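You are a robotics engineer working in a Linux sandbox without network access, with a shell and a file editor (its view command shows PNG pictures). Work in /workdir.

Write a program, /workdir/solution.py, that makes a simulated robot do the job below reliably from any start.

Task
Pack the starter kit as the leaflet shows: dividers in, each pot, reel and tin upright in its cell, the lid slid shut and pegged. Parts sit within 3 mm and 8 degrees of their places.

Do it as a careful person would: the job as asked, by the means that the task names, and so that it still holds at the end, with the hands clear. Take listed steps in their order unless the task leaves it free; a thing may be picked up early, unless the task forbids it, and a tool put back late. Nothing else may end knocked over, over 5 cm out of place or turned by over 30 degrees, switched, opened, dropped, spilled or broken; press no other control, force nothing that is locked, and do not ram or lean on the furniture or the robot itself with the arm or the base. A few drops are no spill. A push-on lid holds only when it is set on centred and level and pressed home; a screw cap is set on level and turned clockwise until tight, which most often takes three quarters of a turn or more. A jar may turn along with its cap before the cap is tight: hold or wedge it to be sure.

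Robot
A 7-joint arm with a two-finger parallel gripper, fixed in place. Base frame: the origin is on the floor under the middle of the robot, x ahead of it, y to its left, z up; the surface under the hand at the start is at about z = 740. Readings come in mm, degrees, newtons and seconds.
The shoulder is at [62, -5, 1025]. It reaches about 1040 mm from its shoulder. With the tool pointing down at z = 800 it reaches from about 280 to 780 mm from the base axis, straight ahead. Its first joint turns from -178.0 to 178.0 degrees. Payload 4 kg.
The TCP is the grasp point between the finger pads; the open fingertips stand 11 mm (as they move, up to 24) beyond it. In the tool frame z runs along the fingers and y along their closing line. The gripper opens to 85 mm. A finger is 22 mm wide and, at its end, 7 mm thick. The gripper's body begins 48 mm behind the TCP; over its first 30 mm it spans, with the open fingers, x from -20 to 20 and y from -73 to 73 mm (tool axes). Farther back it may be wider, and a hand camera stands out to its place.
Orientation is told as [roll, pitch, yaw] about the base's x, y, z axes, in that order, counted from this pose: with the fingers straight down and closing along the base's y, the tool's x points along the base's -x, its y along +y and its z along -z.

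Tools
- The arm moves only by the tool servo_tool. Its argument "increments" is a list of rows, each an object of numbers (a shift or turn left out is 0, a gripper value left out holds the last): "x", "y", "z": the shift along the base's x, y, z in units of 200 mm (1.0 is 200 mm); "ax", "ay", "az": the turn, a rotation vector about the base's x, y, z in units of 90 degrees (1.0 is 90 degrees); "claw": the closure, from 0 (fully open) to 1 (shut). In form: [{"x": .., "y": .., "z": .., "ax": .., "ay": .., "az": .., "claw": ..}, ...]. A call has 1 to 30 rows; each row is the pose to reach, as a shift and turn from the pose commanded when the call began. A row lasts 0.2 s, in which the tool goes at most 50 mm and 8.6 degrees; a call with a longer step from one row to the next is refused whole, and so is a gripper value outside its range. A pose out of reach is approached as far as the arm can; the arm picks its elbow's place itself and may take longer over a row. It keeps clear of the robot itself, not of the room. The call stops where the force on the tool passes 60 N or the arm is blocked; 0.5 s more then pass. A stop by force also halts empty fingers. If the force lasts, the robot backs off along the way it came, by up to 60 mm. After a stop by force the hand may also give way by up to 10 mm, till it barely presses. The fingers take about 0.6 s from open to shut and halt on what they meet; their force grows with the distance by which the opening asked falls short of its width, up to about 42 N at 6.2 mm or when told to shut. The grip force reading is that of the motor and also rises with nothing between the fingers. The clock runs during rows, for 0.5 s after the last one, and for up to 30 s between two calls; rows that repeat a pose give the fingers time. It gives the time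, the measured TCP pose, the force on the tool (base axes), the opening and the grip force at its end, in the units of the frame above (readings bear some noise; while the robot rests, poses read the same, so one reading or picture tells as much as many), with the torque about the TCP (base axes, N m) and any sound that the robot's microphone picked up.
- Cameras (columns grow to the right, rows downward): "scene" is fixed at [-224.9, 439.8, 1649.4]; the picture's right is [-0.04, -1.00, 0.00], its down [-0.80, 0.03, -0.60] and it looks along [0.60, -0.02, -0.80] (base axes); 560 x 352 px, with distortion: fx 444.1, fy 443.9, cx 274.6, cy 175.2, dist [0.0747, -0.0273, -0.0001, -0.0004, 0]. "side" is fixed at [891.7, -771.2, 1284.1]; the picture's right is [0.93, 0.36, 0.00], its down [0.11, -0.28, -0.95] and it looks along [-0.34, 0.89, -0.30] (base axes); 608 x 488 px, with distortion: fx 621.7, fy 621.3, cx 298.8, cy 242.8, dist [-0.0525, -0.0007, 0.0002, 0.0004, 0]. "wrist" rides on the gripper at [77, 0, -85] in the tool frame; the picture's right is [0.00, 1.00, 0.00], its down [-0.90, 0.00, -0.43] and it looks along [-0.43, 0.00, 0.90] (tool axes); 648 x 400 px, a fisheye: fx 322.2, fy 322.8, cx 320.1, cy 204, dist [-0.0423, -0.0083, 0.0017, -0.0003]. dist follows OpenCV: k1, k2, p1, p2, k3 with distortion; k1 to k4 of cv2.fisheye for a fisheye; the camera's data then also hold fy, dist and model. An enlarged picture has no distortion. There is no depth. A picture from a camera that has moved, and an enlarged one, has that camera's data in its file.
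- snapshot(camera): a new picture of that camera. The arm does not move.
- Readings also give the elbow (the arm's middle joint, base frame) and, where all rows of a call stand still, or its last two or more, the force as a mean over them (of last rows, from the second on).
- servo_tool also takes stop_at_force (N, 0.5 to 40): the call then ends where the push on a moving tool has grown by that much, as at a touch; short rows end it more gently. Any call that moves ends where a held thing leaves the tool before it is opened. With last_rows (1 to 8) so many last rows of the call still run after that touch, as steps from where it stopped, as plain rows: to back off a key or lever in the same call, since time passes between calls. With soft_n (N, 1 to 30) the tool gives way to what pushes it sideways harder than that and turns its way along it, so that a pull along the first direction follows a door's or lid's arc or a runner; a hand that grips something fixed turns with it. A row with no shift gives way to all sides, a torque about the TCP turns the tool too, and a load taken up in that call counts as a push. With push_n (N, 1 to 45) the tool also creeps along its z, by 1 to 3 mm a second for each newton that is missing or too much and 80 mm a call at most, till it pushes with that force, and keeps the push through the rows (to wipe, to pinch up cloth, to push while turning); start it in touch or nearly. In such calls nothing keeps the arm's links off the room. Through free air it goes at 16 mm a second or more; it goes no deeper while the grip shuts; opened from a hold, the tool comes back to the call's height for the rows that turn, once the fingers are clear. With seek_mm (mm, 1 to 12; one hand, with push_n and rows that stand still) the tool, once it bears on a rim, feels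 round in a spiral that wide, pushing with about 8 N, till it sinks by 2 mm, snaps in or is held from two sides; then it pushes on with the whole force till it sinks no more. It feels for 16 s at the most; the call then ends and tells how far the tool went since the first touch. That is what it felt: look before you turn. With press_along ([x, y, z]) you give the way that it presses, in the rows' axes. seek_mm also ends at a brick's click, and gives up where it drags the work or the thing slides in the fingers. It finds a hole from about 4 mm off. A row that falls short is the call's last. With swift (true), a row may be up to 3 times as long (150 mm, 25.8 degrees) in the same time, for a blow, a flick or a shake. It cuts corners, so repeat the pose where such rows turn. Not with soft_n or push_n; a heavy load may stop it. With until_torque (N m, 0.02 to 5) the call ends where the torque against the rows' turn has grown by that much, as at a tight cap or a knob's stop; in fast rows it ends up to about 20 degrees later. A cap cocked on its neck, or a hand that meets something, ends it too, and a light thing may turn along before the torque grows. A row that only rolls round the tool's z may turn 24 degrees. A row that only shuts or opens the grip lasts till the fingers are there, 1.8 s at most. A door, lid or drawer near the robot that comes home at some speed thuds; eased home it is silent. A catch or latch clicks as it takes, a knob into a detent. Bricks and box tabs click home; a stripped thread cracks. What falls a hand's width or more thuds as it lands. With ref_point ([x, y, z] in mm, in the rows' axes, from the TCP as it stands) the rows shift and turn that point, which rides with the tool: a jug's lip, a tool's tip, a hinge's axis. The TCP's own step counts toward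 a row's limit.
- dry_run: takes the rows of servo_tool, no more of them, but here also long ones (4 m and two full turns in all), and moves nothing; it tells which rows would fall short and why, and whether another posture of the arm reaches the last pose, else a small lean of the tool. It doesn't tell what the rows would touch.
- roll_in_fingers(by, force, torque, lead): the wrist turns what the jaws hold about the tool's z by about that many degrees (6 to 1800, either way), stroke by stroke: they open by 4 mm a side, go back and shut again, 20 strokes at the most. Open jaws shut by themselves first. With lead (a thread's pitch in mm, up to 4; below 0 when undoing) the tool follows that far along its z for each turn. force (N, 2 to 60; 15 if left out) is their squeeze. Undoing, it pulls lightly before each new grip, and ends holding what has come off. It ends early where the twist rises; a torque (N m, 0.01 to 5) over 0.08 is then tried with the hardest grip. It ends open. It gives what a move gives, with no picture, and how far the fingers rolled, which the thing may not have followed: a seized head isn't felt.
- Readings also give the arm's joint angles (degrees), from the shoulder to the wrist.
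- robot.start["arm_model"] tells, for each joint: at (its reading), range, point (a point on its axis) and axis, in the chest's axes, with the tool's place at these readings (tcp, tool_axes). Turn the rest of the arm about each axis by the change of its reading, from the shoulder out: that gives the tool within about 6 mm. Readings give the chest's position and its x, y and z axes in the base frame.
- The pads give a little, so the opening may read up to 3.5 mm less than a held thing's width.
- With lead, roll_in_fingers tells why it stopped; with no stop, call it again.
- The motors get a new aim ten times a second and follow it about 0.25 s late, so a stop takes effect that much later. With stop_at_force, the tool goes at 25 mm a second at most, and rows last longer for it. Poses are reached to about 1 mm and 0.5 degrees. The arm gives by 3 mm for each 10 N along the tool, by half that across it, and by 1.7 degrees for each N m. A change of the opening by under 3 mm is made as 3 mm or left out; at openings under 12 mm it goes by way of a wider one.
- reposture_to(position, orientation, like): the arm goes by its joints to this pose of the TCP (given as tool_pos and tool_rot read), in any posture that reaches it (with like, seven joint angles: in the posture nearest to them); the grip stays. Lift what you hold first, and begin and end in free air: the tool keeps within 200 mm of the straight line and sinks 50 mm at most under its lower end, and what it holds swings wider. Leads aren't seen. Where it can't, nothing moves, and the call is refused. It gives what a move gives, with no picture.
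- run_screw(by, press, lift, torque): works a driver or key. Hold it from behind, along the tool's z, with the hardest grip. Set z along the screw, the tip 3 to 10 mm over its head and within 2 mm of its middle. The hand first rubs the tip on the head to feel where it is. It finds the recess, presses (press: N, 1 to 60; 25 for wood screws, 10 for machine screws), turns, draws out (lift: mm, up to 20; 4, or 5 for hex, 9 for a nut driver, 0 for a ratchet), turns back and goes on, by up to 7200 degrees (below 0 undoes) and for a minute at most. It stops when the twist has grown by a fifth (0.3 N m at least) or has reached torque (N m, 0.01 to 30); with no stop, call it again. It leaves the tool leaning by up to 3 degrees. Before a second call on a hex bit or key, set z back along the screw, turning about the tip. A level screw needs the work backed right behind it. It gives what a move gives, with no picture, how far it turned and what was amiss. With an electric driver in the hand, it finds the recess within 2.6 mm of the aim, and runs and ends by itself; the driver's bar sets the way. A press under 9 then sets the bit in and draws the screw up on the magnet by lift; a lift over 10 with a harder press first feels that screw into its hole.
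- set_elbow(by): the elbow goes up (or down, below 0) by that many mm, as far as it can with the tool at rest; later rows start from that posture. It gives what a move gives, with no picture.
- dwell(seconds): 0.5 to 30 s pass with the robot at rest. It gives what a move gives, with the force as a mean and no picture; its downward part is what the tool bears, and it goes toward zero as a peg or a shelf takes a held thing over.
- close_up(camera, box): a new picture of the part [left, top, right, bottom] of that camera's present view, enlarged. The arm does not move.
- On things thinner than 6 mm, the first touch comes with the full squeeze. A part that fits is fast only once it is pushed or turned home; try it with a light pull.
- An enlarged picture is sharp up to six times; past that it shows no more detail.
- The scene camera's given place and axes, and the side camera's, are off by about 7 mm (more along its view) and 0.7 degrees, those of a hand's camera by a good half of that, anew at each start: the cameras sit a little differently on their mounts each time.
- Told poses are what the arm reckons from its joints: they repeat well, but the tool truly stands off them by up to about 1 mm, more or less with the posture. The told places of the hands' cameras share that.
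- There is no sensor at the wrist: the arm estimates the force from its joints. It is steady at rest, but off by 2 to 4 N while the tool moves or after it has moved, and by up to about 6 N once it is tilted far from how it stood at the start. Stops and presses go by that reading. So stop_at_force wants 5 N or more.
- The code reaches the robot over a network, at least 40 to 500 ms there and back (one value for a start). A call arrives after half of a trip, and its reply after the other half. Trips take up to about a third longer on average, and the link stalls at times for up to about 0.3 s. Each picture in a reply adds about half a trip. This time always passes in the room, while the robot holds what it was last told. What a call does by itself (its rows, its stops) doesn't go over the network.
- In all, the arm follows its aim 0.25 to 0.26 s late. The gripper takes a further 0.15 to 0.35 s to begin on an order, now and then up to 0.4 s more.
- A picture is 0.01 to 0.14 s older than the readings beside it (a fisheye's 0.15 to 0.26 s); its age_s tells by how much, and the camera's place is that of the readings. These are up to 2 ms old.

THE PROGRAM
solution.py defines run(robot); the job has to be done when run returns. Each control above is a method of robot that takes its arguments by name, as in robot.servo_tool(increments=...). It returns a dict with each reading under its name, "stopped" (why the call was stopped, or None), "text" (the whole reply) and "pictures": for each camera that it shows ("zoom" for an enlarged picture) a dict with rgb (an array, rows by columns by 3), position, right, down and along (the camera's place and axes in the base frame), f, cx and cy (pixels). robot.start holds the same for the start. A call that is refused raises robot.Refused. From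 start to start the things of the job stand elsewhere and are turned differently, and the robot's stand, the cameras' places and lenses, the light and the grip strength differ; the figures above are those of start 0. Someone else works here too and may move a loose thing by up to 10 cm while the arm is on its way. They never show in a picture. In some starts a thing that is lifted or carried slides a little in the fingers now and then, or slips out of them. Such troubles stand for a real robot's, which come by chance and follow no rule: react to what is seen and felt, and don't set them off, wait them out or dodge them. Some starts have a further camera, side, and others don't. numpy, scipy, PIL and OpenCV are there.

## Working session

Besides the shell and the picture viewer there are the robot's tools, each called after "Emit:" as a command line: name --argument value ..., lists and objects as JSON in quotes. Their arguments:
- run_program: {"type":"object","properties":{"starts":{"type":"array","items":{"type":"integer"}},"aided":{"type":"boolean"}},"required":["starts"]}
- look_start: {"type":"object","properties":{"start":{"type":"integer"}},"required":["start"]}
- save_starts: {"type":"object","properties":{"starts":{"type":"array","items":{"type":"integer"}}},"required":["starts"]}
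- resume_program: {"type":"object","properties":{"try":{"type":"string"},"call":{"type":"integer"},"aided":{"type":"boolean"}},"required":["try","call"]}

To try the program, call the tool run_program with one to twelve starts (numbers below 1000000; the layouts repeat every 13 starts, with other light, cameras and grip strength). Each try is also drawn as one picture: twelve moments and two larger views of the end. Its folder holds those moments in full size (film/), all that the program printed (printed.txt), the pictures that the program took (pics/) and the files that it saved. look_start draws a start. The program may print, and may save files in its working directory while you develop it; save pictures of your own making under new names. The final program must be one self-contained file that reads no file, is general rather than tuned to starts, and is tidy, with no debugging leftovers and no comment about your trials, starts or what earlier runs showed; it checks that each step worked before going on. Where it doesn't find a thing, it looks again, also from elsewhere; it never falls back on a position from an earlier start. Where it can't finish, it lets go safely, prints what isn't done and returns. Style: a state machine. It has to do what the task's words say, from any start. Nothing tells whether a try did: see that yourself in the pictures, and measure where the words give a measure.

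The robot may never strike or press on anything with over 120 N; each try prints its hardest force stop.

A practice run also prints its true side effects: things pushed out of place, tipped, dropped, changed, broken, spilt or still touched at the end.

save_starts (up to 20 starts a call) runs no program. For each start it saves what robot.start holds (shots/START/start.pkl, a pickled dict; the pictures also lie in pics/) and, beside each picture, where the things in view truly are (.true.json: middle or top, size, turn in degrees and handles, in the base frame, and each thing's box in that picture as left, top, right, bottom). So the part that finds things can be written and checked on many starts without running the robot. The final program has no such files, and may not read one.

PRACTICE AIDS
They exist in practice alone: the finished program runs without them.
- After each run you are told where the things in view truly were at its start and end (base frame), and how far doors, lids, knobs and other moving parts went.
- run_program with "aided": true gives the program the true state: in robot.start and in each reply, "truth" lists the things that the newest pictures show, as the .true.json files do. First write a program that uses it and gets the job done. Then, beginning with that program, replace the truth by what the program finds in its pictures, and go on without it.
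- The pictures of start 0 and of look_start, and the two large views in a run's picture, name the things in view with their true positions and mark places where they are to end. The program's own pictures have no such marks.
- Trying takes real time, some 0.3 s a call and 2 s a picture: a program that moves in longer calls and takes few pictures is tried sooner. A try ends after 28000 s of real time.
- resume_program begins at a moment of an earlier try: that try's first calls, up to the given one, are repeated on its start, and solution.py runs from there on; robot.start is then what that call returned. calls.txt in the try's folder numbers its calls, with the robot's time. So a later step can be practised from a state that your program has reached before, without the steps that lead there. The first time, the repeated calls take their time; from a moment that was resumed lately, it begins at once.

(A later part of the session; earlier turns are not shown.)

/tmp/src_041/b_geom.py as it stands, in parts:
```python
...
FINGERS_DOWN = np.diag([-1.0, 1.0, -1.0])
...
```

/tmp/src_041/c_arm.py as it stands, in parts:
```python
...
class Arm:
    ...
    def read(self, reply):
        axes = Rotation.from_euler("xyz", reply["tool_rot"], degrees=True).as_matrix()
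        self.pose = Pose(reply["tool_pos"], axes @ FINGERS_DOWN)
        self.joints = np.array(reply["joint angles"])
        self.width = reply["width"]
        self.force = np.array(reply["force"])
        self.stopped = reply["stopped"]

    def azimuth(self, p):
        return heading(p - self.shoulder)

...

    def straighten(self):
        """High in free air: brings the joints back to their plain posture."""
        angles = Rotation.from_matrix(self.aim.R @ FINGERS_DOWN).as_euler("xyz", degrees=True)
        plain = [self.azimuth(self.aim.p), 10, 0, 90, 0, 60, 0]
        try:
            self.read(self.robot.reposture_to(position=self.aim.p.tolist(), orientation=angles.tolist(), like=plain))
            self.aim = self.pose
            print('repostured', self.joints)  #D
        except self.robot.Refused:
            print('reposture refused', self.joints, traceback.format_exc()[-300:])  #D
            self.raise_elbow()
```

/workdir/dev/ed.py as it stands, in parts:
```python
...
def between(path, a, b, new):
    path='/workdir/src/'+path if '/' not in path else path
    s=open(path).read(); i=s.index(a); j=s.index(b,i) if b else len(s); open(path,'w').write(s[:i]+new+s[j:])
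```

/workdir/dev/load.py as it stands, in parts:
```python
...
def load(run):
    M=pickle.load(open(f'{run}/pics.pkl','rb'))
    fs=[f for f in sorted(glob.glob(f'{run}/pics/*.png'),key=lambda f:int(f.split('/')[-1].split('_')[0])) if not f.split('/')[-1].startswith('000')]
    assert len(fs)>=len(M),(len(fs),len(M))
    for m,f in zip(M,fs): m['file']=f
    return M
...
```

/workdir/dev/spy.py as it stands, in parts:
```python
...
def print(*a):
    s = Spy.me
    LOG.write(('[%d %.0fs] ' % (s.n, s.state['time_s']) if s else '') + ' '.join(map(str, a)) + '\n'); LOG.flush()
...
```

```bash
cd /workdir; cat src/i_job.py
```

```text
# ---------------------------------------------------------------- the job

def stages(start, move, count):
    return [start.nudged(share * np.array(move)) for share in np.linspace(0, 1, count)]


LID_WAY = bulk_balls(Lid.bulk, level((230, 0, Box.LEDGE)))
PATIENCE = 12


class Job:
    """The state machine. Each state is a method that does one step, checks it and returns the next state."""

    def __init__(self, robot):
        self.robot, self.scene = robot, Scene()
        self.hand = Hand(robot, self.scene)
        self.arm = self.hand.arm
        camera = robot.start["pictures"]["scene"]
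        self.middle = camera["position"] + camera["along"] * (TABLE - camera["position"][2]) / camera["along"][2]
        self.facing = self.arm.azimuth(self.middle)
        self.part = self.views = None
        self.surveyed = self.rack_seen = self.box_placed = False
        self.visits = collections.Counter()

    def run(self, state):
        while state is not None:
            print('==', state.__name__, self.part and self.part.name); checkpoint(self, state)  #D
            self.visits[state, self.part] += 1
            if self.visits[state, self.part] > PATIENCE and state != self.choose:
                state = self.give_up
            try:
                state = state()
            except Exception as trouble:  # a failed check, a refused call or anything unforeseen
                print(f"Trouble: {trouble}.")
                if not isinstance(trouble, (Trouble, self.robot.Refused)): print(traceback.format_exc())  #D
                state = self.recover

    # ---- beginning, trouble and end

    def begin(self):
        self.arm.unwind()
        self.hand.travel(self.hand.high_over(self.arm.azimuth(self.arm.pose.p)), opening=0, height=1000)
        return self.survey

    def recover(self):
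        """Gets the hand empty and clear; then everything is looked at anew."""
        self.surveyed = False
        self.hand.withdraw()
        if self.part is not None and self.visits[self.recover, self.part] > 1:
            self.part.doubt()
        return self.survey if self.hand.held is None else self.put_aside

    def give_up(self):
        """Lowers what is held till it stands on something, lets go and rises."""
        try:
            if self.hand.held is not None:
                self.arm.line(self.arm.aim.at_height(TABLE + 25), step=5, stop_at_force=6)
                self.hand.release(8)
            self.hand.withdraw()
        except (Trouble, self.robot.Refused) as trouble:
            print(f"The hand could not be drawn back: {trouble}.")
        print("Not done: " + ", ".join(part.name for part in self.scene.parts if not part.packed) + ".")

    def finish(self):
        self.hand.withdraw()
        print("The kit is packed, shut and pegged.")

    # ---- looking

    def survey(self):
        scene = self.scene
        self.views = self.sweep()
        survey = Survey(scene, self.views, self.middle, self.arm.shoulder)
        if not self.hand.mount.any():
            before = scene.box
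            self.calibrate()
            if np.linalg.norm(scene.box.p - before.p) > 12:
                return self.survey
            for view in self.views:
                view.correct(self.hand.mount)
        survey.find_parts()
        self.surveyed, self.rack_seen, self.box_placed = True, False, False
        return self.choose

    def sweep(self):
        """Wide views of the whole table, from other places each time."""
        arm, hand = self.arm, self.hand
        side = 1 if arm.azimuth(arm.pose.p) < self.facing else -1
        facing = self.facing + (-7, 0, 7)[self.visits[self.survey, self.part] % 3]
        views = []
        for aside, tilt in ((-46, 22), (-23, 22), (-14, 2), (0, 22), (14, 2), (23, 22), (46, 22)):
            hand.travel(hand.high_over(facing + side * aside, tilt), opening=0, height=1000)
            views.append(hand.picture(WIDE))
        if hand.tone is None:
            hand.tone = Tone(views)
            for view in views:
                view.balance(hand.tone)
        return views

    def calibrate(self):
        """Finds how the camera sits on the hand, from the box seen from several sides."""
        hand, scene = self.hand, self.scene
        views = []
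        facing = self.arm.azimuth(scene.box.p) - 180
        for turned, x, y, z in ((0, 0, 0, 190), (-100, 50, 0, 150), (-50, -70, 20, 130),
                                (40, 70, -20, 130), (100, -50, 0, 150), (100, 60, 0, 120)):
            options = [(abs(more) / 5 + back / 10, [Pose(scene.box((x, y, z)) + back * direction(facing),
                                                         hand_axes(facing + turned + more))])
                       for more in (0, -20, 20, -40, 40) for back in (0, 30, 60, 100)]
            (pose,), = hand.choose("look at the box", options, 0, want=25, least=12)
            hand.travel(pose)
            views.append(hand.picture())
        guesses = [scene.box @ end for end in [*ENDS, Pose(-13 * X), Pose(13 * X)]]
        mounts = np.zeros((len(guesses), 6))
        fits = [fit(Box, guess, views, flat(10, 5), reach=14, mount=mount) for guess, mount in zip(guesses, mounts)]
        (pose, _), mount = max(zip(fits, mounts), key=lambda found: found[0][1])
        for view in views:
            view.correct(mount)
        shares = [fit(Box, pose, [view], flat(0), reach=0.5)[1] for view in views]
        print('calib', mount, np.round(shares, 2).tolist(), err(pose, 'kit box'))  #D
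        if min(shares) < 0.2 or np.mean(shares) < 0.5:
            raise Trouble("the box was not where it had been seen")
        hand.mount = mount
        scene.move_box(pose)

    def across(self, pose):
        """The hand's yaw at which a long thing at this pose lies across the picture, clear of the fingers."""
        facing = self.arm.azimuth(pose.p) - 180
        return facing + wrap(pose.yaw + 90 - facing, 180)

    def detour(self, pose):
        """The shift that brings the camera over the inside of the box."""
        eye, inside = self.scene.box.inv()(pose(CAMERA.p)), np.array([100, 35, np.inf])
        return self.scene.box.R @ (eye.clip(-inside, inside) - eye)

    def look_into_box(self, near=None):
        """Takes a picture from over the part's place in the box, or near this pose, and measures the box anew."""
        hand = self.hand
        options = near and hand.rank([(0, [near.shifted(self.detour(near))])], self.arm.width)
        if options:
            hand.travel(options[0][1][0], height=min(CRUISE, near.p[2]))
            view = hand.picture()
        else:
            view = hand.look_at(self.scene.box(self.part.home.p * [0.8, 0.5, 0] + 45 * Z), 170)
        self.measure_box(view)
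        return view

    def measure_box(self, view, play=flat(10, 3), least=0.5):
        held = [] if self.hand.held is None else self.hand.held.shape.solids
        solids = [solid.placed(self.arm.pose @ self.hand.grip) for solid in held]
        pose, share = locate(Box, self.scene.box, [view], play, solids)
        if self.hand.held: print('held', held_error(self.hand))  #D
        print('box', '%.2f' % share, (self.scene.box.inv() @ pose).p[:2], round(wrap(pose.yaw - self.scene.box.yaw), 2), err(pose, 'kit box'))  #D
        if share < least:
            raise Trouble("the box was not where it had been seen")
        self.scene.move_box(pose)

    def measure(self, part, view, play, shapes=None, solids=(), least=0.38):
        """Finds the part in the view, near where it was last seen. Returns the share of its edges that show."""
        pose, share = max((locate(shape, part.pose, [view], play, solids) for shape in shapes or [part.shape]),
                          key=lambda found: found[1])
        print('measure', part.name, '%.2f' % share, (part.pose.inv() @ pose).p, err(pose, part.name))  #D
        if share < least:
            raise Trouble(f"the {part.name} was not where it had been seen")
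        part.pose = pose
        return share

    def free_spots(self, near, room):
        """Places on the table with this much room round them, as (cost, place), the best first."""
        spots = np.array([self.arm.around(radius, azimuth, TABLE) for radius in range(380, 680, 25)
                          for azimuth in self.facing + np.arange(-50, 50, 3)])
        gaps = self.scene.room(spots, [self.part])
        costs = np.linalg.norm(spots - near, axis=1) / 100 + np.maximum(0, 2 * room - gaps) / 15
        return [(costs[index], spots[index]) for index in np.argsort(costs) if gaps[index] > room]

    # ---- the order of the work

    def choose(self):
        """Goes by the leaflet's order, after any parts that are missing, may have fallen or lie astray in the box."""
        scene = self.scene
        waiting = [part for part in scene.parts if not part.packed]
        if not waiting:
            return self.finish
        if not self.surveyed:
            return self.survey
        if not self.rack_seen and not all(part.handled for part in scene.dividers):
            return self.look_into_rack
        doubtful = [part for part in waiting if part.in_doubt or part.pose is None]
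        self.part = (doubtful or [part for part in waiting if scene.in_box(part.centre)] or waiting)[0]
        Spy.me.tag = self.part.name  #D
        if doubtful:
            return self.examine
        if not self.box_placed and not scene.lid.packed:
            return self.make_room
        return self.next_step()

    def next_step(self):
        """What to do with the part, by where and how it lies."""
        scene, part, shape = self.scene, self.part, self.part.shape
        if part.pose.R[2, 2] < 0.99:
            return self.lift
        seat = (scene.box @ part.home).inv() @ part.pose
        x, y, z = np.abs(seat.p)
        grounded = abs(part.pose.p[2] - scene.ground(part.centre)) < 4
        if isinstance(shape, Divider):
            if x < 6 and y < 4 and z < 25 and abs(seat.R[0, 0]) > 0.995:
                return self.seat_divider
            return self.lift if scene.in_box(part.centre) else self.pick_divider
        if isinstance(shape, Pot) and grounded:
            return self.check_pot if max(x, y) < 9 and scene.divided() else self.pick_pot
        if isinstance(shape, Lid):
            if x < 215 and y < 3 and z < 3 and seat.R[0, 0] > 0.995:
                return self.check_lid
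            return self.inspect if grounded and self.knob_options() else self.lift
        return self.press_peg if isinstance(shape, Peg) and max(x, y) < 4 else self.lift

    # ---- parts that lie the wrong way, or in the wrong place

    def whereabouts(self, hints):
        yield from (hint for hint in hints if hint is not None)
        for pose in Hunt(self.scene, self.part, self.views).guesses(self.middle, 1200, 8)[::2]:
            yield pose(self.part.shape.centre)

    def examine(self):
        """Looks from four sides wherever the part may be, to find out where and how it lies."""
        hand, scene, part = self.hand, self.scene, self.part
        hints, searched, finds = [part.lost_at, part.pose and part.centre], [], []
        for place in self.whereabouts(hints):
            place = np.r_[place[:2], TABLE + 20]
            if any(np.linalg.norm(place - other) < 70 for other in searched):
                continue
            searched.append(place)
            facing = self.arm.azimuth(place) - 180
            Spy.me.tag = 'examine ' + part.name  #D
            views = [hand.look_at(place, 250, 0, tilt, facing + turned, WIDE)
                     for turned, tilt in ((0, 30), (-110, 0), (0, -10), (110, 0))]
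            box, share = locate(Box, scene.box, views, flat(4, 2))
            if share > 0.45 and np.linalg.norm(box.p - place) < 170:
                scene.move_box(box)
            Spy.me.tag = part.name; checkpoint(self, self.examine, place)  #D
            merit, pose = Hunt(scene, part, views).find(place)
            print('examined', place, 'merit %.2f' % merit, posed(part, pose))  #D
            if merit > 0.65:
                aside = np.linalg.norm((pose(part.shape.centre) - place)[:2]) > 110
                afar = min(0.15, np.linalg.norm(pose.p - searched[0]) / 1500)
                finds.append((merit - afar - 0.25 * aside, pose, aside))
            if merit > 0.95:
                break
        if not finds:
            raise Trouble(f"the {part.name} was not found")
        _, part.pose, part.in_doubt = max(finds, key=lambda find: find[0])
        part.lost_at = None
        return self.choose

    def grasps(self, part, pose, least=0.3):
        """The ways to take the part if it lies at this pose, as (cost, hand poses, grip), the best first."""
        scene = self.scene
        centre = pose(part.shape.centre)
        floor = scene.ground(centre) + 0.5
        if part in scene.pots and scene.in_box(centre) and scene.divided():
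            floor += Divider.HEIGHT
        options = collections.defaultdict(list)
        for grip in part.shape.grips():
            planned = pose @ grip.gives @ grip.pose
            if slant(planned) < np.inf:
                grasp = tips_above(planned, grip.width, floor)
                rise = grasp.p[2] - planned.p[2]
                if rise <= grip.rise:
                    failures = sum(np.linalg.norm(grasp.p - other.p) < 12 and abs(grasp.R[:, 1] @ other.R[:, 1]) > 0.9
                                   for other in self.hand.failed_grasps)
                    cost = grip.cost + slant(grasp) + rise / 4 + 8 * failures
                    options[grip.opening].append((cost, [grasp @ Pose(-30 * Z), grasp], grip))
        ranked = [option for opening, group in options.items()
                  for option in self.hand.rank(group, opening, but=[part], least=least)]
        return sorted(ranked, key=lambda option: option[0])

    def lift(self):
        """Takes the part however it lies, to put it down in a better way."""
        hand, part, shape = self.hand, self.part, self.part.shape
        play = level_play(shape, part.pose, 12, 20 if isinstance(shape, Round) else 4)
        in_the_open = play is not None and not self.scene.in_box(part.centre)
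        shapes = [shape.over_wood()] if isinstance(shape, Divider) else None
        if in_the_open:
            self.measure(part, hand.look_at(part.centre, shape.distance), play, shapes)
        options = self.grasps(part, part.pose)
        if not options:
            return self.nudge
        cost, (hover, grasp), grip = options[0]
        print('lift %.1f' % cost, 'lean %.0f' % angle_between(grasp.R[:, 2], -Z), grip.width, grip.opening, grip.pose.p, grip.pose.R[:, 2].round(1).tolist())  #D
        hand.travel(hover, opening=grip.opening)
        pose = part.pose
        if in_the_open:
            self.measure(part, hand.picture(), play / 4, shapes, least=0.2)
        part.pose = pose @ grip.gives
        hand.take(part, grasp, grip.width)
        hand.rise(20)
        from_above = hand.grip.R[2, 2] < -0.5
        part.in_doubt = from_above and isinstance(shape, Pot)
< truncated lines 301-508 >
...(5), part.shape.tops)
        else:
            self.measure(part, view, flat(10))
        twins = [other for other in scene.pots if other.shape.colour == part.shape.colour and not other.packed]
        print('top', '%.2f' % amount([view], part.shape.colour, part.pose(part.shape.height * Z + 13 * RIM_POINTS)), '%.2f' % hole_depth([view], part.pose(40 * Z)))  #D
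        if len(twins) > 1 and (hole_depth([view], part.pose(40 * Z)) > 0.5) != part.shape.is_reel:
            twins[0].pose, twins[1].pose = twins[1].pose, twins[0].pose
            return self.choose
        hand.go(hand.lifted(part.pose @ grip, (part.pose @ grip).p[2] + (32 if in_box else 22)))
        hand.take(part, part.pose @ grip, 38)
        return self.place_pot

    def place_pot(self):
        hand, scene, part = self.hand, self.scene, self.part
        grip = hand.grip.inv()
        cells = self.cell_options(level((0, 0, 0), 90 - heading(grip.R[:, 1])) @ grip)
        if not cells or not scene.divided() or scene.astray(but=part):
            return self.put_aside
        cost, (pose,) = cells[0]
        print('cell', round(cost, 1))  #D
        place = scene.box.inv() @ pose
        self.look_into_box(hand.lifted(pose, CRUISE))
        hand.travel((scene.box @ place).raised(36), height=CRUISE - 5)
        hand.feel(scene.box @ place, force=7, step=5)
        print(' down', ((scene.box @ place).inv() @ self.arm.pose).p, self.arm.force, self.arm.stopped)  #D
        if self.arm.pose.p[2] > pose.p[2] + 9:
            raise Trouble(f"the {part.name} met something on the way into its cell")
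        hand.release(3.8)
        hand.rise(30)
        return self.check_pot

    def miss(self, view):
        """How far from the middle of its cell the pot stands. If the view hides its top, another is taken."""
        scene, part = self.scene, self.part
        if view.sees((scene.box @ part.home)(40 * Z + 22 * RIM_POINTS)).mean() < 0.8:
            view = self.look_into_box()
        part.pose = scene.box @ part.home
        share = self.measure(part, view, flat(7), part.shape.tops, scene.walls(), least=0.45)
        colour = part.shape.colour.replace("white", "grey")
        top = part.pose(part.shape.height * Z + 14 * RIM_POINTS)
        if share < 0.7 and amount([view], colour, top, scene.walls()) < 0.3:
            raise Trouble(f"the top of the {part.name} was not seen in its cell")
        print('result', inbox(part), 'seen', (scene.box.inv()(part.pose.p) - part.home.p)[:2], 'colour %.2f' % amount([view], colour, part.pose(part.shape.height * Z + 14 * RIM_POINTS), scene.walls()))  #D
        return np.linalg.norm(part.pose.p - scene.box(part.home.p))

    def check_pot(self):
        part, aim = self.part, self.arm.aim
        over_it = np.linalg.norm(aim.p - part.centre) < 70
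        miss = self.miss(self.look_into_box(self.hand.lifted(aim, CRUISE) if over_it else None))
        if miss > min(1.6 + 0.25 * self.visits[self.shift_pot, part], 2.8):
            return self.shift_pot
        part.packed, part.in_doubt = True, False
        return self.choose

    def shift_pot(self):
        """Takes the pot where it stands in its cell and slides it to the middle; in a tight corner it is dragged."""
        hand, scene, part = self.hand, self.scene, self.part
        way = scene.box(part.home.p) - part.pose.p
        options = [(cost, [part.pose @ spin @ grip, (part.pose @ spin @ grip).shifted(way)])
                   for cost, grip in self.pot_grips(True) for spin in spins(10)]
        options = hand.rank(options, 42, but=[part, *scene.dividers], want=2.5, least=-0.5)
        if not options:
            if not hand.drag(part, part.pose(part.shape.height * Z), 1.1 * way):
                raise Trouble(f"no room or reach to shift the {part.name}")
            return self.check_pot
        grasp, _ = options[0][1]
        hand.travel(grasp.raised(30), opening=42)
        hand.take(part, grasp, 38)
        hand.go(self.arm.aim.shifted(way), step=2)
        hand.release(3.8)
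        hand.rise(30)
        return self.check_pot

    def inspect(self):
        """Before the lid goes on, every pot is looked at once more."""
        scene = self.scene
        view = self.hand.look_at(scene.box(45 * Z), 210, yaw=self.across(scene.box))
        self.measure_box(view)
        for part in scene.pots:
            self.part, part.packed = part, False
            if self.miss(view) > 2.0 and not self.visits[self.shift_pot, part]:
                return self.check_pot
            part.packed = True
        self.part = scene.lid
        return self.pick_lid

    # ---- the lid

    def slide_options(self, box):
        """The ways to hold the lid's knob in which the hand can slide it into a box at this pose."""
        way = [box @ level((x, 0, Box.LEDGE + height)) for x, height in ((225, 30), (225, 0), (115, 0), (0, 0))]
        return [(0, [pose @ end @ Lid.KNOB for pose in way], end) for end in ENDS]

    def will_do(self, box, gap):
        """Could a box at this pose be packed and shut, with this much to spare?"""
        scene, gone = self.scene, [Box, *self.scene.parts[:-1]]
        slides = self.hand.rank(self.slide_options(box), 30, but=gone, least=gap)
        return (any(max(map(self.arm.strain, poses)) < 2.6 - gap / 20 for _, poses, _ in slides)
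                and max(self.arm.radius(box(part.home.p)) for part in scene.pots) < 735 - 2 * gap
                and scene.table.holds(box([(x, y, 0) for x in (-100, 100) for y in (-40, 40)]))
                and clearance([box], LID_WAY, scene.obstacles(gone))[0] > gap)

    def box_moves(self):
        """Ways to drag the box to a better place, as (cost, move, grip on its wall, pots in the way)."""
        scene = self.scene
        loose = scene.loose_pots()
        foot = footprint([Box.OUTSIDE])

        def gaps(boxes):
            points = np.vstack([box(foot) for box in boxes])
            return np.array([scene.table.margin(points).min(), scene.gap(points, [Box, *loose]).min()])

        least = np.minimum(10, gaps([scene.box]) - 2)
        grips = [pinch((along, side * 56.5, 50), yaw, 0, 9, 0)
                 for along in (-6, 45, -60) for side in (1, -1) for yaw in (0, 180)]
        shifts, best = range(-150, 151, 25), np.inf
        for cost, move in sorted((np.hypot(x, y) / 2 + abs(twist), (x, y, 0, 0, 0, twist))
                                 for x in shifts for y in shifts for twist in range(-120, 121, 10)):
            path = stages(scene.box, move, 9)
            if cost > best:
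                return
            if self.will_do(path[-1], 25) and (gaps(path[-1:]) > 8).all() and (gaps(path) > least).all():
                options = [(abs(grip.p[0]) / 30, [box @ grip for box in path], grip) for grip in grips]
                options = self.hand.rank(options, 24, but=[Box], least=8)
                if options:
                    in_way = [pot for pot in loose
                              if min(Box.OUTSIDE.placed(box).distance(pot.centre) for box in path) < 32]
                    best = min(best, cost + 60 * len(in_way))
                    yield cost + 60 * len(in_way), move, options[0][2], in_way

    def make_room(self):
        """Turns and shifts the box by its wall, if it could not be packed and shut as it stands."""
        hand, scene, arm = self.hand, self.scene, self.arm
        scene.reserved = []
        moves = [] if self.will_do(scene.box, 10) else list(self.box_moves())
        if not moves:
            self.box_placed = True
            return self.choose
        _, move, grip, in_way = min(moves, key=lambda move: move[0])
        print('turn box', move, grip.p, [pot.name for pot in in_way])  #D
        if in_way:
            scene.reserved = [Box.OUTSIDE.placed(box) for box in stages(scene.box, move, 9)]
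            self.part = in_way[0]
            return self.next_step()
        self.measure_box(hand.look_at(scene.box(50 * Z), 230))
        hand.travel((scene.box @ grip).raised(20), opening=22)
        if hand.feel(scene.box @ grip):
            raise Trouble("met something on the way down to the box's wall")
        arm.open_to(0)
        if not 6 < arm.width < 11:
            raise Trouble("the fingers did not close on the box's wall")
        path = stages(scene.box, move, 3 + int(np.hypot(*move[:2]) / 6 + abs(move[5]) / 2))
        hand.must(arm.follow([box @ grip for box in path]))
        scene.move_box(path[-1])
        arm.open_to(20)
        hand.rise(30)
        self.measure_box(hand.look_at(scene.box(50 * Z), 230), flat(14, 8))
        return self.choose

    def knob_options(self):
        ends = [end for _, _, end in self.hand.rank(self.slide_options(self.scene.box), 30, but=[Box, self.part])]
        return self.hand.rank([(end.R[0, 0] < 0, [self.part.pose @ end @ Lid.KNOB], end) for end in ends],
                              30, but=[self.part], want=4)

    def pick_lid(self):
        hand, part = self.hand, self.part
        view = hand.look_at(part.centre, Lid.distance, 30, yaw=self.across(part.pose), window=WIDE)
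        pose, _ = locate(part.shape, part.pose, [view], flat(12, 5))
        rings = [ring_share(pose @ end, [view]) for end in ENDS]
        print('rings', rings)  #D
        if rings[1] > rings[0] + 0.15:
            part.pose = pose @ ENDS[1]
        options = self.knob_options()
        if not options:
            return self.lift
        grip = options[0][2] @ Lid.KNOB
        hand.travel(hand.lifted(part.pose @ grip, CRUISE), opening=30)
        self.measure(part, hand.picture(), flat(10, 5))
        hand.go((part.pose @ grip).raised(25))
        hand.take(part, part.pose @ grip, 14)
        return self.slide_lid

    def slide_lid(self):
        """One edge of the nose goes between the walls first and finds its wall; then the lid levels and slides."""
        hand, scene, part = self.hand, self.scene, self.part
        start = 104 - Lid.NOSE

        def at(x, shift=0.0, height=0.0, roll=0.0):
            """The hand's pose with the lid's leading edge shifted towards its wall, this high over the ledge."""
            leading = Pose((x, side * (Lid.HALF_WIDTH + shift), Box.LEDGE + height), turn(-side * roll * X))
            return hand.holding_at(scene.box @ leading @ Pose(-side * Lid.HALF_WIDTH * Y))

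        def rep(tag): q = scene.box.inv() @ self.arm.pose @ hand.grip; print('  ', tag, q.p, turn_vector(q.R), scene.box.R.T @ self.arm.force)  #D
        side = min((1, -1), key=lambda side: abs(self.arm.radius(scene.box((start, 32 * side, 0))) - 520))
        self.look_into_box(at(150, 0, 45))
        hand.travel(at(start, -3, 30), height=CRUISE - 20)
        for height in (0, 0.8, -0.8):
            hand.go(at(start, -3, 30), at(start, -3, 24, 6))
            hand.measure_grip(np.array([6, 0, 9, 0, 9, 0]))
            hand.go(at(start, -3, 19, 6))
            if hand.feel(at(start, -3, 5, 6), force=6, step=3):
                raise Trouble("the lid met the rim of the box")
            hand.go(at(start, 1.2, 5, 6), at(start, 1.5, 5), at(start, 0.2, 3), at(start, 0, height - 0.3), step=1.6)
            hand.feel(at(start - 25, 0, height), force=8, step=3)
            rep('entered')  #D
            if not self.arm.misses(at(start - 25), 3.5, 1.5):
                break
            hand.go(at(start + 3, 0, height), at(start + 3, 0, 20), step=3)
        else:
            raise Trouble("the lid did not enter its grooves")
        hand.feel(at(135, 0, 0.3), force=12, step=5)
        try:
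            self.measure_box(hand.picture(WIDE), flat(12, 2), least=0.3)
        except Trouble:
            hand.go(at(start + 6, 0, 0.3), step=5)
            raise
        hand.feel(at(part.home.p[0] - 3, 0, 0.3), force=12, step=5)
        rep('shut')  #D
        hand.release(14)
        hand.rise(30)
        return self.check_lid

    def check_lid(self):
        hand, scene, part = self.hand, self.scene, self.part
        out = np.clip(scene.box.inv()(part.pose.p)[0], 0, 230)
        view = hand.look_at(scene.box((50 + out / 4, 0, 56)), 190 + out / 3)
        self.measure_box(view)
        part.pose = scene.box @ level((out, 0, Box.LEDGE))
        self.measure(part, view, np.array([12, 0.5, 0, 0, 0, 0]), solids=scene.walls())
        print('result', inbox(part), 'seen', scene.box.inv()(part.pose.p))  #D
        if scene.box.inv()(part.pose.p)[0] > part.home.p[0] + 0.8:
            return self.push_lid
        part.packed, part.in_doubt = True, False
        return self.choose

    def push_lid(self):
        """Takes the lid that is in its grooves by the knob and slides it on."""
        hand, scene, part = self.hand, self.scene, self.part
        options = [(0, [pose @ end @ Lid.KNOB for pose in (part.pose, scene.box @ part.home)]) for end in ENDS]
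        (grasp, shut), = hand.choose("slide the lid on", options, 30, but=[part])
        hand.travel(grasp.raised(25), opening=30)
        hand.take(part, grasp, 14)
        hand.feel(shut.shifted(-4 * scene.box.R[:, 0]), force=12 + 3 * self.visits[self.push_lid, part], step=5)
        hand.release(14)
        hand.rise(30)
        return self.check_lid

    # ---- the peg

    def insert_peg(self):
        hand, scene, part = self.hand, self.scene, self.part
        options = [(0, [hand.holding_at(scene.box @ part.home.raised(9) @ spin)], spin) for spin in spins(10)]
        _, spin = hand.choose("put the peg in", options, 26, but=[scene.lid], want=6, least=0.5)

        def at(height):
            """The hand's pose with the peg's tip this high over the lid."""
            return hand.holding_at(scene.box @ part.home.raised(18 + height) @ spin)

        self.measure_box(hand.look_at(scene.box((70, 0, 56)), 190))
        hand.travel(at(12))
        def rep(tag): q = scene.box.inv() @ self.arm.pose @ hand.grip; print('  ', tag, q.p, 'tilt %.1f' % angle_between(q.R[:, 2], Z), scene.box.R.T @ self.arm.force, Spy.me.state['moment'], self.arm.stopped)  #D
        if hand.feel(at(-8.5), force=6, step=2):
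            rep('met')  #D
            self.arm.follow([self.arm.aim] * 2, push_n=9, seek_mm=4, press_along=[0, 0, -1])
            self.arm.aim = self.arm.pose
            print(Spy.me.last['text'])  #D
            hand.check_hold()
        rep('in')  #D
        if self.arm.pose.p[2] > at(-5.5).p[2]:
            raise Trouble("the peg did not find its hole")
        hand.release(10)
        hand.rise(35)
        part.pose = scene.box @ part.home
        return self.press_peg

    def press_peg(self):
        hand, scene, part = self.hand, self.scene, self.part
        top = (scene.box @ part.home)(Peg.height * Z)
        options = [(0, [pinch(top, yaw, 0, 0, 0)]) for yaw in range(0, 360, 30)]
        (pose,), = hand.choose("press the peg home", options, 0, but=[part])
        if not -2 < hand.press(pose, 15, 20) < 3:
            raise Trouble("the peg is not home")
        part.packed = True
        return self.choose


def run(robot):
    job = Job(robot)
    job.run(job.begin)
```

```bash
cd /workdir; cat src/b_geom.py; cat dev/stop.py; cat dev/res.py | head -80; tail -50 runs/046*/joints.txt
```

```text
# ---------------------------------------------------------------- geometry

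X, Y, Z = np.eye(3)
FINGERS_DOWN = np.diag([-1.0, 1.0, -1.0])


class Trouble(Exception):
    """A step did not work as planned; the state machine looks again and tries anew."""


def turn(vector):
    """Rotation matrix of a rotation vector in degrees."""
    return cv2.Rodrigues(np.radians(np.asarray(vector, float)))[0]


def turn_vector(matrix):
    return Rotation.from_matrix(matrix).as_rotvec(degrees=True)


def wrap(angle, period=360.0):
    return (angle + period / 2) % period - period / 2


def unit(v):
    return v / np.maximum(np.linalg.norm(v, axis=-1, keepdims=True), 1e-12)


def heading(v):
    return float(np.degrees(np.arctan2(v[1], v[0])))


def direction(angle):
    return np.array([np.cos(np.radians(angle)), np.sin(np.radians(angle)), 0.0])


def angle_between(a, b):
    return float(np.degrees(np.arccos(np.clip(unit(a) @ unit(b), -1, 1))))


def swing(a, b):
    """The smallest rotation that takes direction a to direction b."""
    return turn(unit(np.cross(a, b)) * angle_between(a, b))


class Pose:
    """A place p and axes R. pose @ pose chains frames, pose(points) maps points out of the frame."""

    def __init__(self, p=(0, 0, 0), R=np.eye(3)):
        self.p, self.R = np.array(p, float), np.array(R, float)

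    def __matmul__(self, other):
        return Pose(self(other.p), self.R @ other.R)

    def __call__(self, points):
        return np.asarray(points, float) @ self.R.T + self.p

    def inv(self):
        return Pose(-self.R.T @ self.p, self.R.T)

    def shifted(self, by):
        return Pose(self.p + by, self.R)

    def raised(self, by):
        return self.shifted(by * Z)

    def at_height(self, z):
        return self.raised(z - self.p[2])

    def nudged(self, six):
        """Shifted and turned along its own axes."""
        return self @ Pose(six[:3], turn(six[3:6]))

    @property
    def yaw(self):
        return heading(self.R[:, 0])


def level(p, yaw=0.0):
    return Pose(p, turn(yaw * Z))


def hand_axes(yaw, tilt=0.0):
    """Fingers down, turned by yaw, then tilted about their closing line (above 0 lifts the camera)."""
    return turn(yaw * Z) @ turn(tilt * Y) @ FINGERS_DOWN


def spins(step):
    return [level((0, 0, 0), yaw) for yaw in range(0, 360, step)]


ENDS = spins(180)
RIM_POINTS = np.array([direction(angle) for angle in range(0, 360, 30)])
exec(open('/workdir/dev/res.py').read())
_follow = Arm.follow
def follow(self, poses, opening=None, **options):
    if Spy.me.n > 45: raise SystemExit
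    if options or len(poses) < 8: return _follow(self, poses, opening, **options)
    return all(_follow(self, poses[k:k + 4], opening) for k in range(0, len(poses), 4))
Arm.follow = follow
_run = run
def run(robot):
    try: _run(robot)
    except SystemExit: pass
exec(open('/workdir/dev/drive.py').read())
FROM=open('/workdir/dev/from.txt').read().strip()
1 servo_tool [58, 47, -20, 78, 17, 58, 118] [257, 521, 839] [0, 0, 20]
2 servo_tool [58, 45, -21, 77, 16, 61, 119] [257, 521, 866] [0, 0, 20]
3 servo_tool [52, 47, -20, 66, 6, 73, 114] [292, 520, 900] [0, 9, 2]
4 servo_tool [52, 47, -20, 64, 5, 74, 113] [295, 521, 904] [0, 10, 0]
6 servo_tool [40, 41, -28, 85, 0, 51, 124] [283, 508, 895] [16, 12, 6]
7 servo_tool [12, 49, -53, 110, -8, 17, 152] [262, 489, 881] [42, 9, 15]
8 servo_tool [-7, 79, -68, 125, 21, -6, 159] [242, 467, 866] [68, 1, 20]
9 servo_tool [-8, 87, -63, 124, 38, -9, 151] [240, 465, 826] [70, 0, 20]
10 servo_tool [-8, 90, -61, 123, 41, -9, 152] [240, 465, 804] [70, 0, 20]
11 set_elbow [29, 62, -7, 124, 74, -66, 98] [240, 465, 804] [70, 0, 20]
13 servo_tool [33, 64, -8, 122, 70, -65, 98] [230, 492, 794] [70, 0, 20]
14 servo_tool [33, 64, -8, 122, 70, -65, 98] [230, 492, 794] [70, 0, 20]
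15 servo_tool [33, 61, -8, 123, 70, -64, 96] [230, 491, 813] [70, 0, 20]
16 servo_tool [32, 55, -9, 125, 72, -62, 92] [231, 491, 850] [70, 0, 20]
17 servo_tool [34, 50, -7, 124, 73, -60, 95] [234, 493, 866] [67, -9, 24]
18 servo_tool [40, 43, -4, 121, 78, -51, 110] [246, 499, 865] [52, -31, 42]
19 servo_tool [46, 39, 0, 116, 88, -43, 121] [258, 504, 866] [26, -43, 75]
20 servo_tool [51, 36, 3, 110, 104, -37, 129] [268, 509, 866] [-2, -41, 113]
21 servo_tool [58, 36, 8, 103, 122, -38, 134] [280, 514, 865] [-17, -27, 144]
22 servo_tool [63, 37, 11, 95, 141, -42, 141] [292, 518, 865] [-19, -12, 170]
23 servo_tool [66, 40, 11, 86, 156, -49, 153] [304, 522, 865] [-14, -1, -164]
24 servo_tool [67, 44, 9, 76, 168, -58, 169] [317, 526, 865] [-5, 2, -137]
25 servo_tool [66, 46, 5, 70, 175, -63, 175] [320, 528, 865] [-1, 0, -125]
26 set_elbow [66, 46, 5, 70, 175, -63, 175] [320, 529, 865] [-1, 1, -125]
27 servo_tool [66, 44, 5, 67, 175, -68, 175] [321, 528, 906] [-1, 1, -125]
28 servo_tool [66, 40, 5, 71, 176, -66, 175] [315, 520, 922] [-1, 2, -124]
29 set_elbow [66, 40, 5, 71, 176, -66, 175] [315, 520, 922] [-1, 2, -124]
30 servo_tool [66, 38, 5, 67, 176, -73, 175] [315, 520, 963] [-1, 2, -124]
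31 servo_tool [66, 40, 5, 68, 176, -70, 175] [315, 523, 938] [0, 2, -124]
32 set_elbow [66, 40, 5, 68, 176, -70, 175] [316, 523, 938] [0, 2, -124]
33 servo_tool [66, 39, 5, 64, 176, -76, 175] [315, 522, 978] [0, 2, -124]
34 servo_tool [68, 35, 7, 68, 176, -74, 175] [309, 513, 991] [0, 4, -124]
35 set_elbow [68, 35, 7, 68, 176, -74, 175] [309, 513, 991] [0, 4, -124]
36 servo_tool [68, 34, 7, 62, 176, -80, 175] [309, 514, 1031] [0, 4, -124]
37 servo_tool [68, 36, 7, 65, 176, -75, 175] [310, 518, 990] [0, 3, -124]
38 set_elbow [68, 36, 7, 65, 176, -75, 175] [310, 518, 990] [0, 3, -124]
39 servo_tool [68, 36, 7, 60, 176, -82, 175] [310, 518, 1031] [0, 3, -124]
40 servo_tool [68, 32, 7, 65, 176, -78, 175] [302, 506, 1040] [-1, 5, -124]
41 set_elbow [68, 32, 7, 65, 176, -78, 175] [302, 506, 1040] [-1, 5, -124]
42 servo_tool [68, 31, 7, 58, 176, -86, 175] [302, 506, 1080] [-1, 5, -124]
43 servo_tool [68, 33, 7, 64, 176, -79, 175] [305, 512, 1032] [0, 4, -124]
44 servo_tool [68, 34, 7, 64, 176, -79, 175] [306, 513, 1022] [0, 4, -124]
45 set_elbow [68, 34, 7, 64, 176, -79, 175] [306, 513, 1022] [0, 4, -124]
46 servo_tool [68, 34, 7, 57, 176, -86, 175] [306, 513, 1062] [0, 4, -124]
```

```bash
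cd /workdir; sed -n 300,510p src/i_job.py
```

```text
        part.in_doubt = from_above and isinstance(shape, Pot)
        return self.insert_peg if from_above and isinstance(shape, Peg) and self.scene.lid.packed else self.put_aside

    def put_aside(self):
        """Sets the held part down on a free place nearby, as near to the right way up as the grip allows."""
        hand, scene, part, shape = self.hand, self.scene, self.part, self.part.shape
        near, width = part.centre * [1, 1, 0] + TABLE * Z, self.arm.width
        options = []
        for rest in shape.rests():
            cost = rest.cost + slant(hand.holding_at(rest.pose))
            if cost == np.inf:
                continue
            foot = footprint(shape.bulk, rest.pose)
            spots, under = self.free_spots(near, np.abs(foot[:, :2]).max(0).min() + 15)[:80], []
            if lowest(shape, rest.pose) > 20:
                under = [pot for pot in scene.loose_pots() if pot.pose.R[2, 2] > 0.99]
                spots = [(np.linalg.norm(pot.pose.p - near) / 100, pot.pose.p) for pot in under]
            places = [(cost + more, Pose(spot) @ spin) for more, spot in spots for spin in spins(20)]
            gaps = scene.room(np.array([place(foot) for _, place in places]).reshape(-1, len(foot), 3), [part, *under])
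            for (total, place), gap in zip(places, gaps.min(1)):
                if gap > 10:
                    pose = tips_above(hand.holding_at(place @ rest.pose).raised(-0.5), width, TABLE + 1)
                    then = place @ rest.then if rest.then else pose
                    options.append((total + max(0, 30 - gap) / 5, [pose, then], place @ rest.pose))
        (pose, _), rest = hand.choose(f"put the {part.name} down", options, width + 16, want=12)
        print('aside', rest.p, rest.R[2].round(1).tolist(), 'lean %.0f' % angle_between(pose.R[:, 2], -Z))  #D
        hand.set_down(pose, 12)
        part.pose, part.lost_at = rest, None
        part.in_doubt |= level_play(shape, rest, 0, 0) is None
        return self.choose

    def nudge(self):
        """Drags the part with the fingertips to where they can get round it, unless that has failed twice."""
        hand, scene, part, shape = self.hand, self.scene, self.part, self.part.shape
        crowded = self.neighbour() is not None
        if crowded and self.visits[self.nudge, part] > 2 * self.visits[self.clear_way, part] + 2:
            return self.clear_way
        balls, bodies = bulk_balls(shape.bulk), scene.obstacles([part])
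        if isinstance(shape, Round):
            balls = np.vstack([balls, [*shape.centre, shape.radius - 0.5]])
        least = min(0, clearance([part.pose], balls, bodies)[0] - 0.8)
        heights = part.centre + np.outer(np.arange(110), Z)
        top = heights[np.argmax(np.min([body.distance(heights) for body in bodies_of([part])], 0) > 0)]
        for length, angle in itertools.product((4, 8, 12, 20, 30, 45, 70), range(0, 360, 30)):
            way = direction(scene.box.yaw + angle)
            path = [part.pose.shifted(step * way) for step in np.linspace(1, length, length)]
            if clearance(path, balls, bodies).min() > least and self.grasps(part, path[-1], 2 if crowded else 0.3):
                axis = part.pose.R[:, 2]
                rolling = way - axis * (axis @ way) if isinstance(shape, Round) and abs(axis[2]) < 0.3 else 0 * way
                if hand.drag(part, top, length * (1.2 * way + rolling * [1, 1, 0])):
                    part.doubt()
                    return self.choose
        return self.clear_way

    def neighbour(self):
        """The nearest other part that may be in the way and can be taken. Short dividers hold the long one down."""
        scene, part = self.scene, self.part
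        held_down = scene.dividers[:any(divider.packed for divider in scene.dividers[1:])]
        gaps = {other: clearance([part.pose], bulk_balls(part.shape.bulk), bodies_of([other]))[0]
                for other in scene.parts if other.pose and not other.in_doubt and other not in (part, *held_down)}
        for other in sorted(gaps, key=gaps.get):
            if gaps[other] > 50 or scene.lid.packed:
                return None
            if other in scene.pots or self.grasps(other, other.pose, 1.5):
                return other

    def clear_way(self):
        """Puts a neighbour of the part aside, even one that was packed."""
        other = self.neighbour()
        if other is None:
            raise Trouble(f"no room or reach to take the {self.part.name}")
        print('clear', other.name, other.packed)  #D
        self.scene.reserved.append(Column(120, 10, Pose(self.part.centre).at_height(TABLE)))
        self.part, other.packed = other, False
        return self.pick_pot if other in self.scene.pots and other.pose.R[2, 2] > 0.99 else self.lift

    # ---- dividers

    def look_into_rack(self):
        scene = self.scene
        self.rack_seen = True
        if scene.rack is None:
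            return self.choose
        view = self.hand.look_at(scene.rack(20 * Z), 240)
        pose, share = locate(Rack, scene.rack, [view], flat(7, 3))
        if share < 0.3:
            raise Trouble("the rack was not where it had been seen")
        scene.rack = pose
        slots = [pose @ slot for slot in Rack.slots]
        for part in scene.dividers:
            if not part.handled:
                poses = [locate(part.shape, slot, [view], np.array([14, 1.5, 0, 0, 0, 1.5]))[0] for slot in slots]
                shares = [brown_share(part.shape, pose, [view]) for pose in poses]
                print('rack', '%.2f' % share, part.name, np.round(shares, 2).tolist())  #D
                part.pose, part.lost_at = None, pose(20 * Z)
                if max(shares) > 0.75:
                    part.pose = poses[np.argmax(shares)]
                    slots.pop(np.argmax(shares))
        return self.choose

    def pick_divider(self):
        hand, part = self.hand, self.part
        grip = pinch((0 if part.shape.notches else 15, 0, 9.5), 180, 0, 4, 0)
        options = [(0, [(part.pose @ end @ grip).raised(45), part.pose @ end @ grip], end) for end in ENDS]
        options = hand.rank(options, 18, but=[part])
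        if not options:
            return self.lift
        _, (hover, _), end = options[0]
        hand.travel(hover, opening=18)
        self.measure(part, hand.picture(), flat(7, 3))
        part.pose = part.pose @ end
        hand.go((part.pose @ grip).raised(28))
        hand.take(part, part.pose @ grip, 4)
        hand.rise(20)
        return self.insert_divider

    def insert_divider(self):
        """One end goes in first and finds its wall; then the divider levels out and slides down its slots."""
        hand, scene, part = self.hand, self.scene, self.part
        half = part.shape.length / 2
        wall = (Box.LEDGE if part.shape.notches else Box.RIM) - Box.FLOOR
        pitch = np.degrees(6.5 / half)

        def at(way, shift, height, lean=0.0, aside=0.0):
            """The hand's pose with the divider's leading corner shifted along its slot, at this height."""
            end, lead = way
            corner = Pose((half + shift, aside, height), turn(lean * Y)) @ Pose((-half, 0, 0))
            return hand.holding_at(scene.box @ part.home @ end @ corner @ lead)

        options = [(way[1].R[0, 0] < 0, [at(way, 0, 75), at(way, -4, wall + 9, pitch), at(way, 0, 0)], way)
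                   for way in itertools.product(ENDS, ENDS)]
        (hover, *_), way = hand.choose("reach into the box", options, 16, but=scene.dividers, least=-3)
        self.look_into_box(hover)
        hand.travel(at(way, -4, wall + 9, pitch), height=hover.p[2] - 5)
        if hand.feel(at(way, -4, wall - 4, pitch), force=6, step=3):
            raise Trouble("the divider met the rim of the box")
        hand.go(at(way, 1.0, wall - 4, pitch), at(way, 1.4, wall - 4), step=1.6)
        print(' level', ((scene.box @ part.home @ way[0]).inv() @ self.arm.pose @ hand.grip).p, self.arm.force)  #D
        height = wall - 4
        for aside in (0, 1.2, -1.2, 2.2, -2.2):
            hand.feel(at(way, 0.2, height + 1.5, 0, aside), at(way, 0.2, height - 3, 0, aside),
                      at(way, 0.2, -1.5), force=9, step=3)
            height = (self.arm.pose @ hand.grip).p[2] - TABLE - Box.FLOOR
            print(' down', aside, ((scene.box @ part.home @ way[0]).inv() @ self.arm.pose @ hand.grip).p, self.arm.force)  #D
            if height < 7:
                break
        if height > 25:
            raise Trouble("the divider did not enter its slots")
        hand.release(11)
        hand.rise(45)
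        return self.seat_divider

    def seat_divider(self):
        """Feels whether the divider's upper edge is at its height; if not, presses its ends down in turn."""
        hand, part = self.hand, self.part
        part.pose = self.scene.box @ part.home

        def press(places, force):
            options = [(3 * index, [part.pose @ pinch((x, 0, Divider.HEIGHT), yaw, 0, 0, 0)])
                       for index, x in enumerate(places) for yaw in (0, 180)]
            (pose,), = hand.choose("press the divider home", options, 0, but=self.scene.dividers)
            return hand.press(pose, force, 30)

        for force in (14, 20, 28, None):
            height = press((27, -27), 8)
            if abs(height) < 2.5:
                part.packed, part.in_doubt = True, False
                print('result', inbox(part))  #D
                return self.choose
            if height < 0 or force is None:
                raise Trouble("the divider is not in its slots")
            for side in (-1, 1):
                press((side * (part.shape.length / 2 - 20), 0), force)

    # ---- pots, reels and the tin

    def pot_grips(self, in_box):
        """Ways to hold the pot by its upper end, as (cost, hand pose in the pot's frame), the plainest first."""
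        for tilt, offset in itertools.product((0, 10, -10, 20, 30, 40), (0, 4, -4, 7, -7)):
            grip = pinch((self.part.shape.height - 10 + abs(tilt) / 12) * Z, 0, tilt, 38, 4, offset)
            yield abs(tilt) / 8 + abs(offset) / 6, tips_above(grip, 38, Divider.HEIGHT + 1.5 if in_box else 2)

    def cell_options(self, grip):
        """Hand poses that put the pot into its cell, keeping the fingertips above the dividers."""
        home, top = self.scene.box @ self.part.home, TABLE + Box.FLOOR + Divider.HEIGHT + 1.5
        poses = [tips_above(home @ spin @ grip, 38, top) for spin in spins(5)]
        options = [(np.linalg.norm(self.detour(pose)) / 50, [pose]) for pose in poses]
        return self.hand.rank(options, 41, but=[self.part, *self.scene.dividers], want=2.5, least=0.4)

    def pick_pot(self):
        hand, scene, part = self.hand, self.scene, self.part
        in_box = scene.in_box(part.pose.p)
        opening, want, least = (42, 2.5, -0.3) if in_box else (54, 6, 1.5)
        plans = []
        for cost, grip in self.pot_grips(in_box):
            if all(best > cost + 2 for best, _ in plans):
                options = [(cost, [part.pose @ spin @ grip]) for spin in spins(5 if in_box else 15)]
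                options = hand.rank(options, opening, but=[part, *scene.dividers], want=want, least=least)
                for cost, (grasp,) in options[:1]:
                    cells = self.cell_options(grip)
                    plans.append((cost + (cells[0][0] if cells else 20), grasp))
        if not plans:
            return self.lift
        print('plan', round(min(plans, key=lambda plan: plan[0])[0], 1), 'tilt %.0f' % angle_between(min(plans, key=lambda plan: plan[0])[1].R[:, 2], -Z))  #D
        grip = part.pose.inv() @ min(plans, key=lambda plan: plan[0])[1]
        hand.travel(hand.lifted(part.pose @ grip, (part.pose @ grip).p[2] + 50), opening=opening)
        view = hand.picture()
        if in_box:
            self.measure(part, view, flat(5), part.shape.tops)
        else:
            self.measure(part, view, flat(10))
```

```bash
cd /workdir; python - <<'E'
import pickle,numpy as np
s=pickle.load(open('shots/0/start.pkl','rb'))
m=s['arm_model']
for k,v in m.items(): print(k,v)
print(s.keys())
E
cat dev/drive.py | head -70; cat dev/ed.py
```

```text
at [16.5, 27.59, -22.88, 74.9, 10.58, 79.58, 140.92]
range [[-175.0, 175.0], [-126.0, 126.0], [-175.0, 175.0], [2.0, 145.0], [-175.0, 175.0], [-117.0, 117.0], [-175.0, 175.0]]
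point [[60.0, 0.0, -128.4], [61.5, -5.2, 0.0], [156.8, 16.4, 186.5], [246.4, 49.1, 374.1], [402.1, 183.0, 337.4], [483.0, 248.6, 318.2], [482.9, 248.6, 150.8]]
axis [[0.0, 0.0, 1.0], [-0.2841, 0.9588, 0.0], [-0.4441, -0.1316, -0.8863], [-0.5921, 0.7855, 0.1801], [-0.7649, -0.6182, 0.1812], [-0.6286, 0.7777, -0.0005], [0.0, 0.0006, 1.0]]
slides [False, False, False, False, False, False, False]
tcp [482.9, 248.5, 8.7]
tool_axes [[-1.0, 0.0023, 0.0], [0.0023, 1.0, -0.0006], [0.0, -0.0006, -1.0]]
dict_keys(['stopped', 'text', 'time_s', 'tool_pos', 'tool_rot', 'force', 'moment', 'width', 'grip_force', 'joint angles', 'elbow', 'chest position', 'chest axes', 'pictures', 'arm_model'])

import copy, os
CK = {}
def checkpoint(job, state, place=None):
    h = job.hand
    CK[Spy.me.n + 0.5 * (place is not None)] = pickle.dumps(dict(t=Spy.me.state['time_s'], state=state.__name__, place=place, flags=(job.surveyed, job.rack_seen, job.box_placed), middle=job.middle, facing=job.facing, shoulder=job.arm.shoulder, scene=job.scene, part=job.part, aim=job.arm.aim,
                                     hand={k: v for k, v in h.__dict__.items() if k not in ('robot', 'scene', 'arm')}))
    pickle.dump(CK, open('ck.pkl', 'wb'))
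def make_job(robot):
    global JOB
    import sys, types
    mod = sys.modules.setdefault(__name__, types.ModuleType(__name__)); mod.__dict__.update(globals())
    robot = Spy(robot)
    if robot.start['time_s'] < 1:
        JOB = job = Job(robot); return job, job.begin
    cks = [pickle.loads(b) for b in pickle.load(open('/workdir/runs/%s/ck.pkl' % FROM, 'rb')).values()]
    c = min(cks, key=lambda c: abs(c['t'] - robot.start['time_s'])); print('resume', c['state'], c['t'])
    JOB = job = Job.__new__(Job); job.robot = robot; job.scene = c['scene']; job.part = c['part']; job.middle = c['middle']; job.facing = c['facing']; job.visits = collections.Counter(); job.views = []; job.surveyed, job.rack_seen, job.box_placed = c['flags']
    job.hand = h = Hand.__new__(Hand); h.__dict__.update(c['hand']); h.robot = robot; h.scene = job.scene
    job.arm = h.arm = a = Arm.__new__(Arm); a.robot = robot; a.shoulder = c['shoulder']; a.aim = c['aim']
    a.read(robot.servo_tool(increments=[{}]))
    return job, getattr(job, c['state'])
def run(robot):
    job, state = make_job(robot)
    try: job.run(state)
    except Exception: print(traceback.format_exc())
    builtins.print('packed', sum(p.packed for p in job.scene.parts), 'troubles', sum(n for (s, _), n in job.visits.items() if s == job.recover))
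    import resource; builtins.print('peak MB', resource.getrusage(resource.RUSAGE_SELF).ru_maxrss // 1024)
def sub(path, old, new, count=1):
    path='/workdir/src/'+path if '/' not in path else path
    s=open(path).read(); assert old in s, (path, old); open(path,'w').write(s.replace(old,new,count))
def between(path, a, b, new):
    path='/workdir/src/'+path if '/' not in path else path
    s=open(path).read(); i=s.index(a); j=s.index(b,i) if b else len(s); open(path,'w').write(s[:i]+new+s[j:])
```

```bash
cd /workdir; cp -r src /tmp/src_046; cat dev/spy.py | head -70; tail -5 runs/046*/calls.txt; python - <<'E'
exec(open('dev/ed.py').read())
between('c_arm.py','    def straighten(self):',None,'''    def reposture(self, goal, plain=True):
        """High in free air: goes by the joints to the goal, in the plain posture or in any. False if it can't."""
        angles = Rotation.from_matrix(goal.R @ FINGERS_DOWN).as_euler("xyz", degrees=True)
        like = [self.azimuth(goal.p), 10, 0, 90, 0, 60, 0] if plain else self.joints.tolist()
        try:
            self.read(self.robot.reposture_to(position=goal.p.tolist(), orientation=angles.tolist(), like=like))
        except self.robot.Refused:
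            print('reposture refused', plain, self.joints, traceback.format_exc()[-200:])  #D
            return False
        print('repostured', plain, self.joints)  #D
        self.aim = self.pose
        return True
''')
E
```

```text
import pickle, time, traceback, builtins
np.set_printoptions(suppress=True, precision=1, linewidth=220)
LOG = open('log.txt', 'w'); JL = open('joints.txt', 'w')
class Spy:
    me = None; verbose = False
    def __init__(s, robot):
        s.r = robot; s.start = robot.start; s.Refused = robot.Refused; s.truth = robot.start.get('truth', []); s.last = robot.start
        s.known = s.truth; s.pics = []; s.tag = ''; s.n = 0; Spy.me = s; s.state = robot.start
    def __getattr__(s, n):
        def f(**k):
            r = getattr(s.r, n)(**k); s.truth = r.get('truth', s.truth); s.truth = s.truth + [t for t in s.known if t['name'] not in [u['name'] for u in s.truth]]; s.known = s.truth; s.last = r; s.n += 1
            if 'tool_pos' in r: s.state = r; JL.write('%d %s %s %s %s\n' % (s.n, n, np.round(r['joint angles']).astype(int).tolist(), np.round(r['tool_pos']).astype(int).tolist(), np.round(r['tool_rot']).astype(int).tolist())); JL.flush()
            if Spy.verbose and n == 'servo_tool': print('TEXT', [{a: round(b, 3) for a, b in row.items()} for row in k['increments']][-2:], r['text'][:700]) if s.n in (4, 5, 7) else None
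            if r.get('stopped'): print('  stop:', r['stopped'][:110])
            for cam, p in r.get('pictures', {}).items():
                s.pics.append(dict(n=s.n, tag=s.tag, cam=cam, pic={a: b for a, b in p.items() if a != 'rgb'}, truth=s.truth,
                                   **{a: s.state[a] for a in ('tool_pos', 'tool_rot', 'width', 'time_s')}))
                pickle.dump(s.pics, open('pics.pkl', 'wb'))
            return r
        return f
def print(*a):
    s = Spy.me
    LOG.write(('[%d %.0fs] ' % (s.n, s.state['time_s']) if s else '') + ' '.join(map(str, a)) + '\n'); LOG.flush()
def true(name): return [t for t in Spy.me.truth if name in t['name']]
282 590.7 s servo_tool
283 593.4 s servo_tool
284 594.2 s servo_tool
285 595.2 s set_elbow
286 596.8 s servo_tool
```

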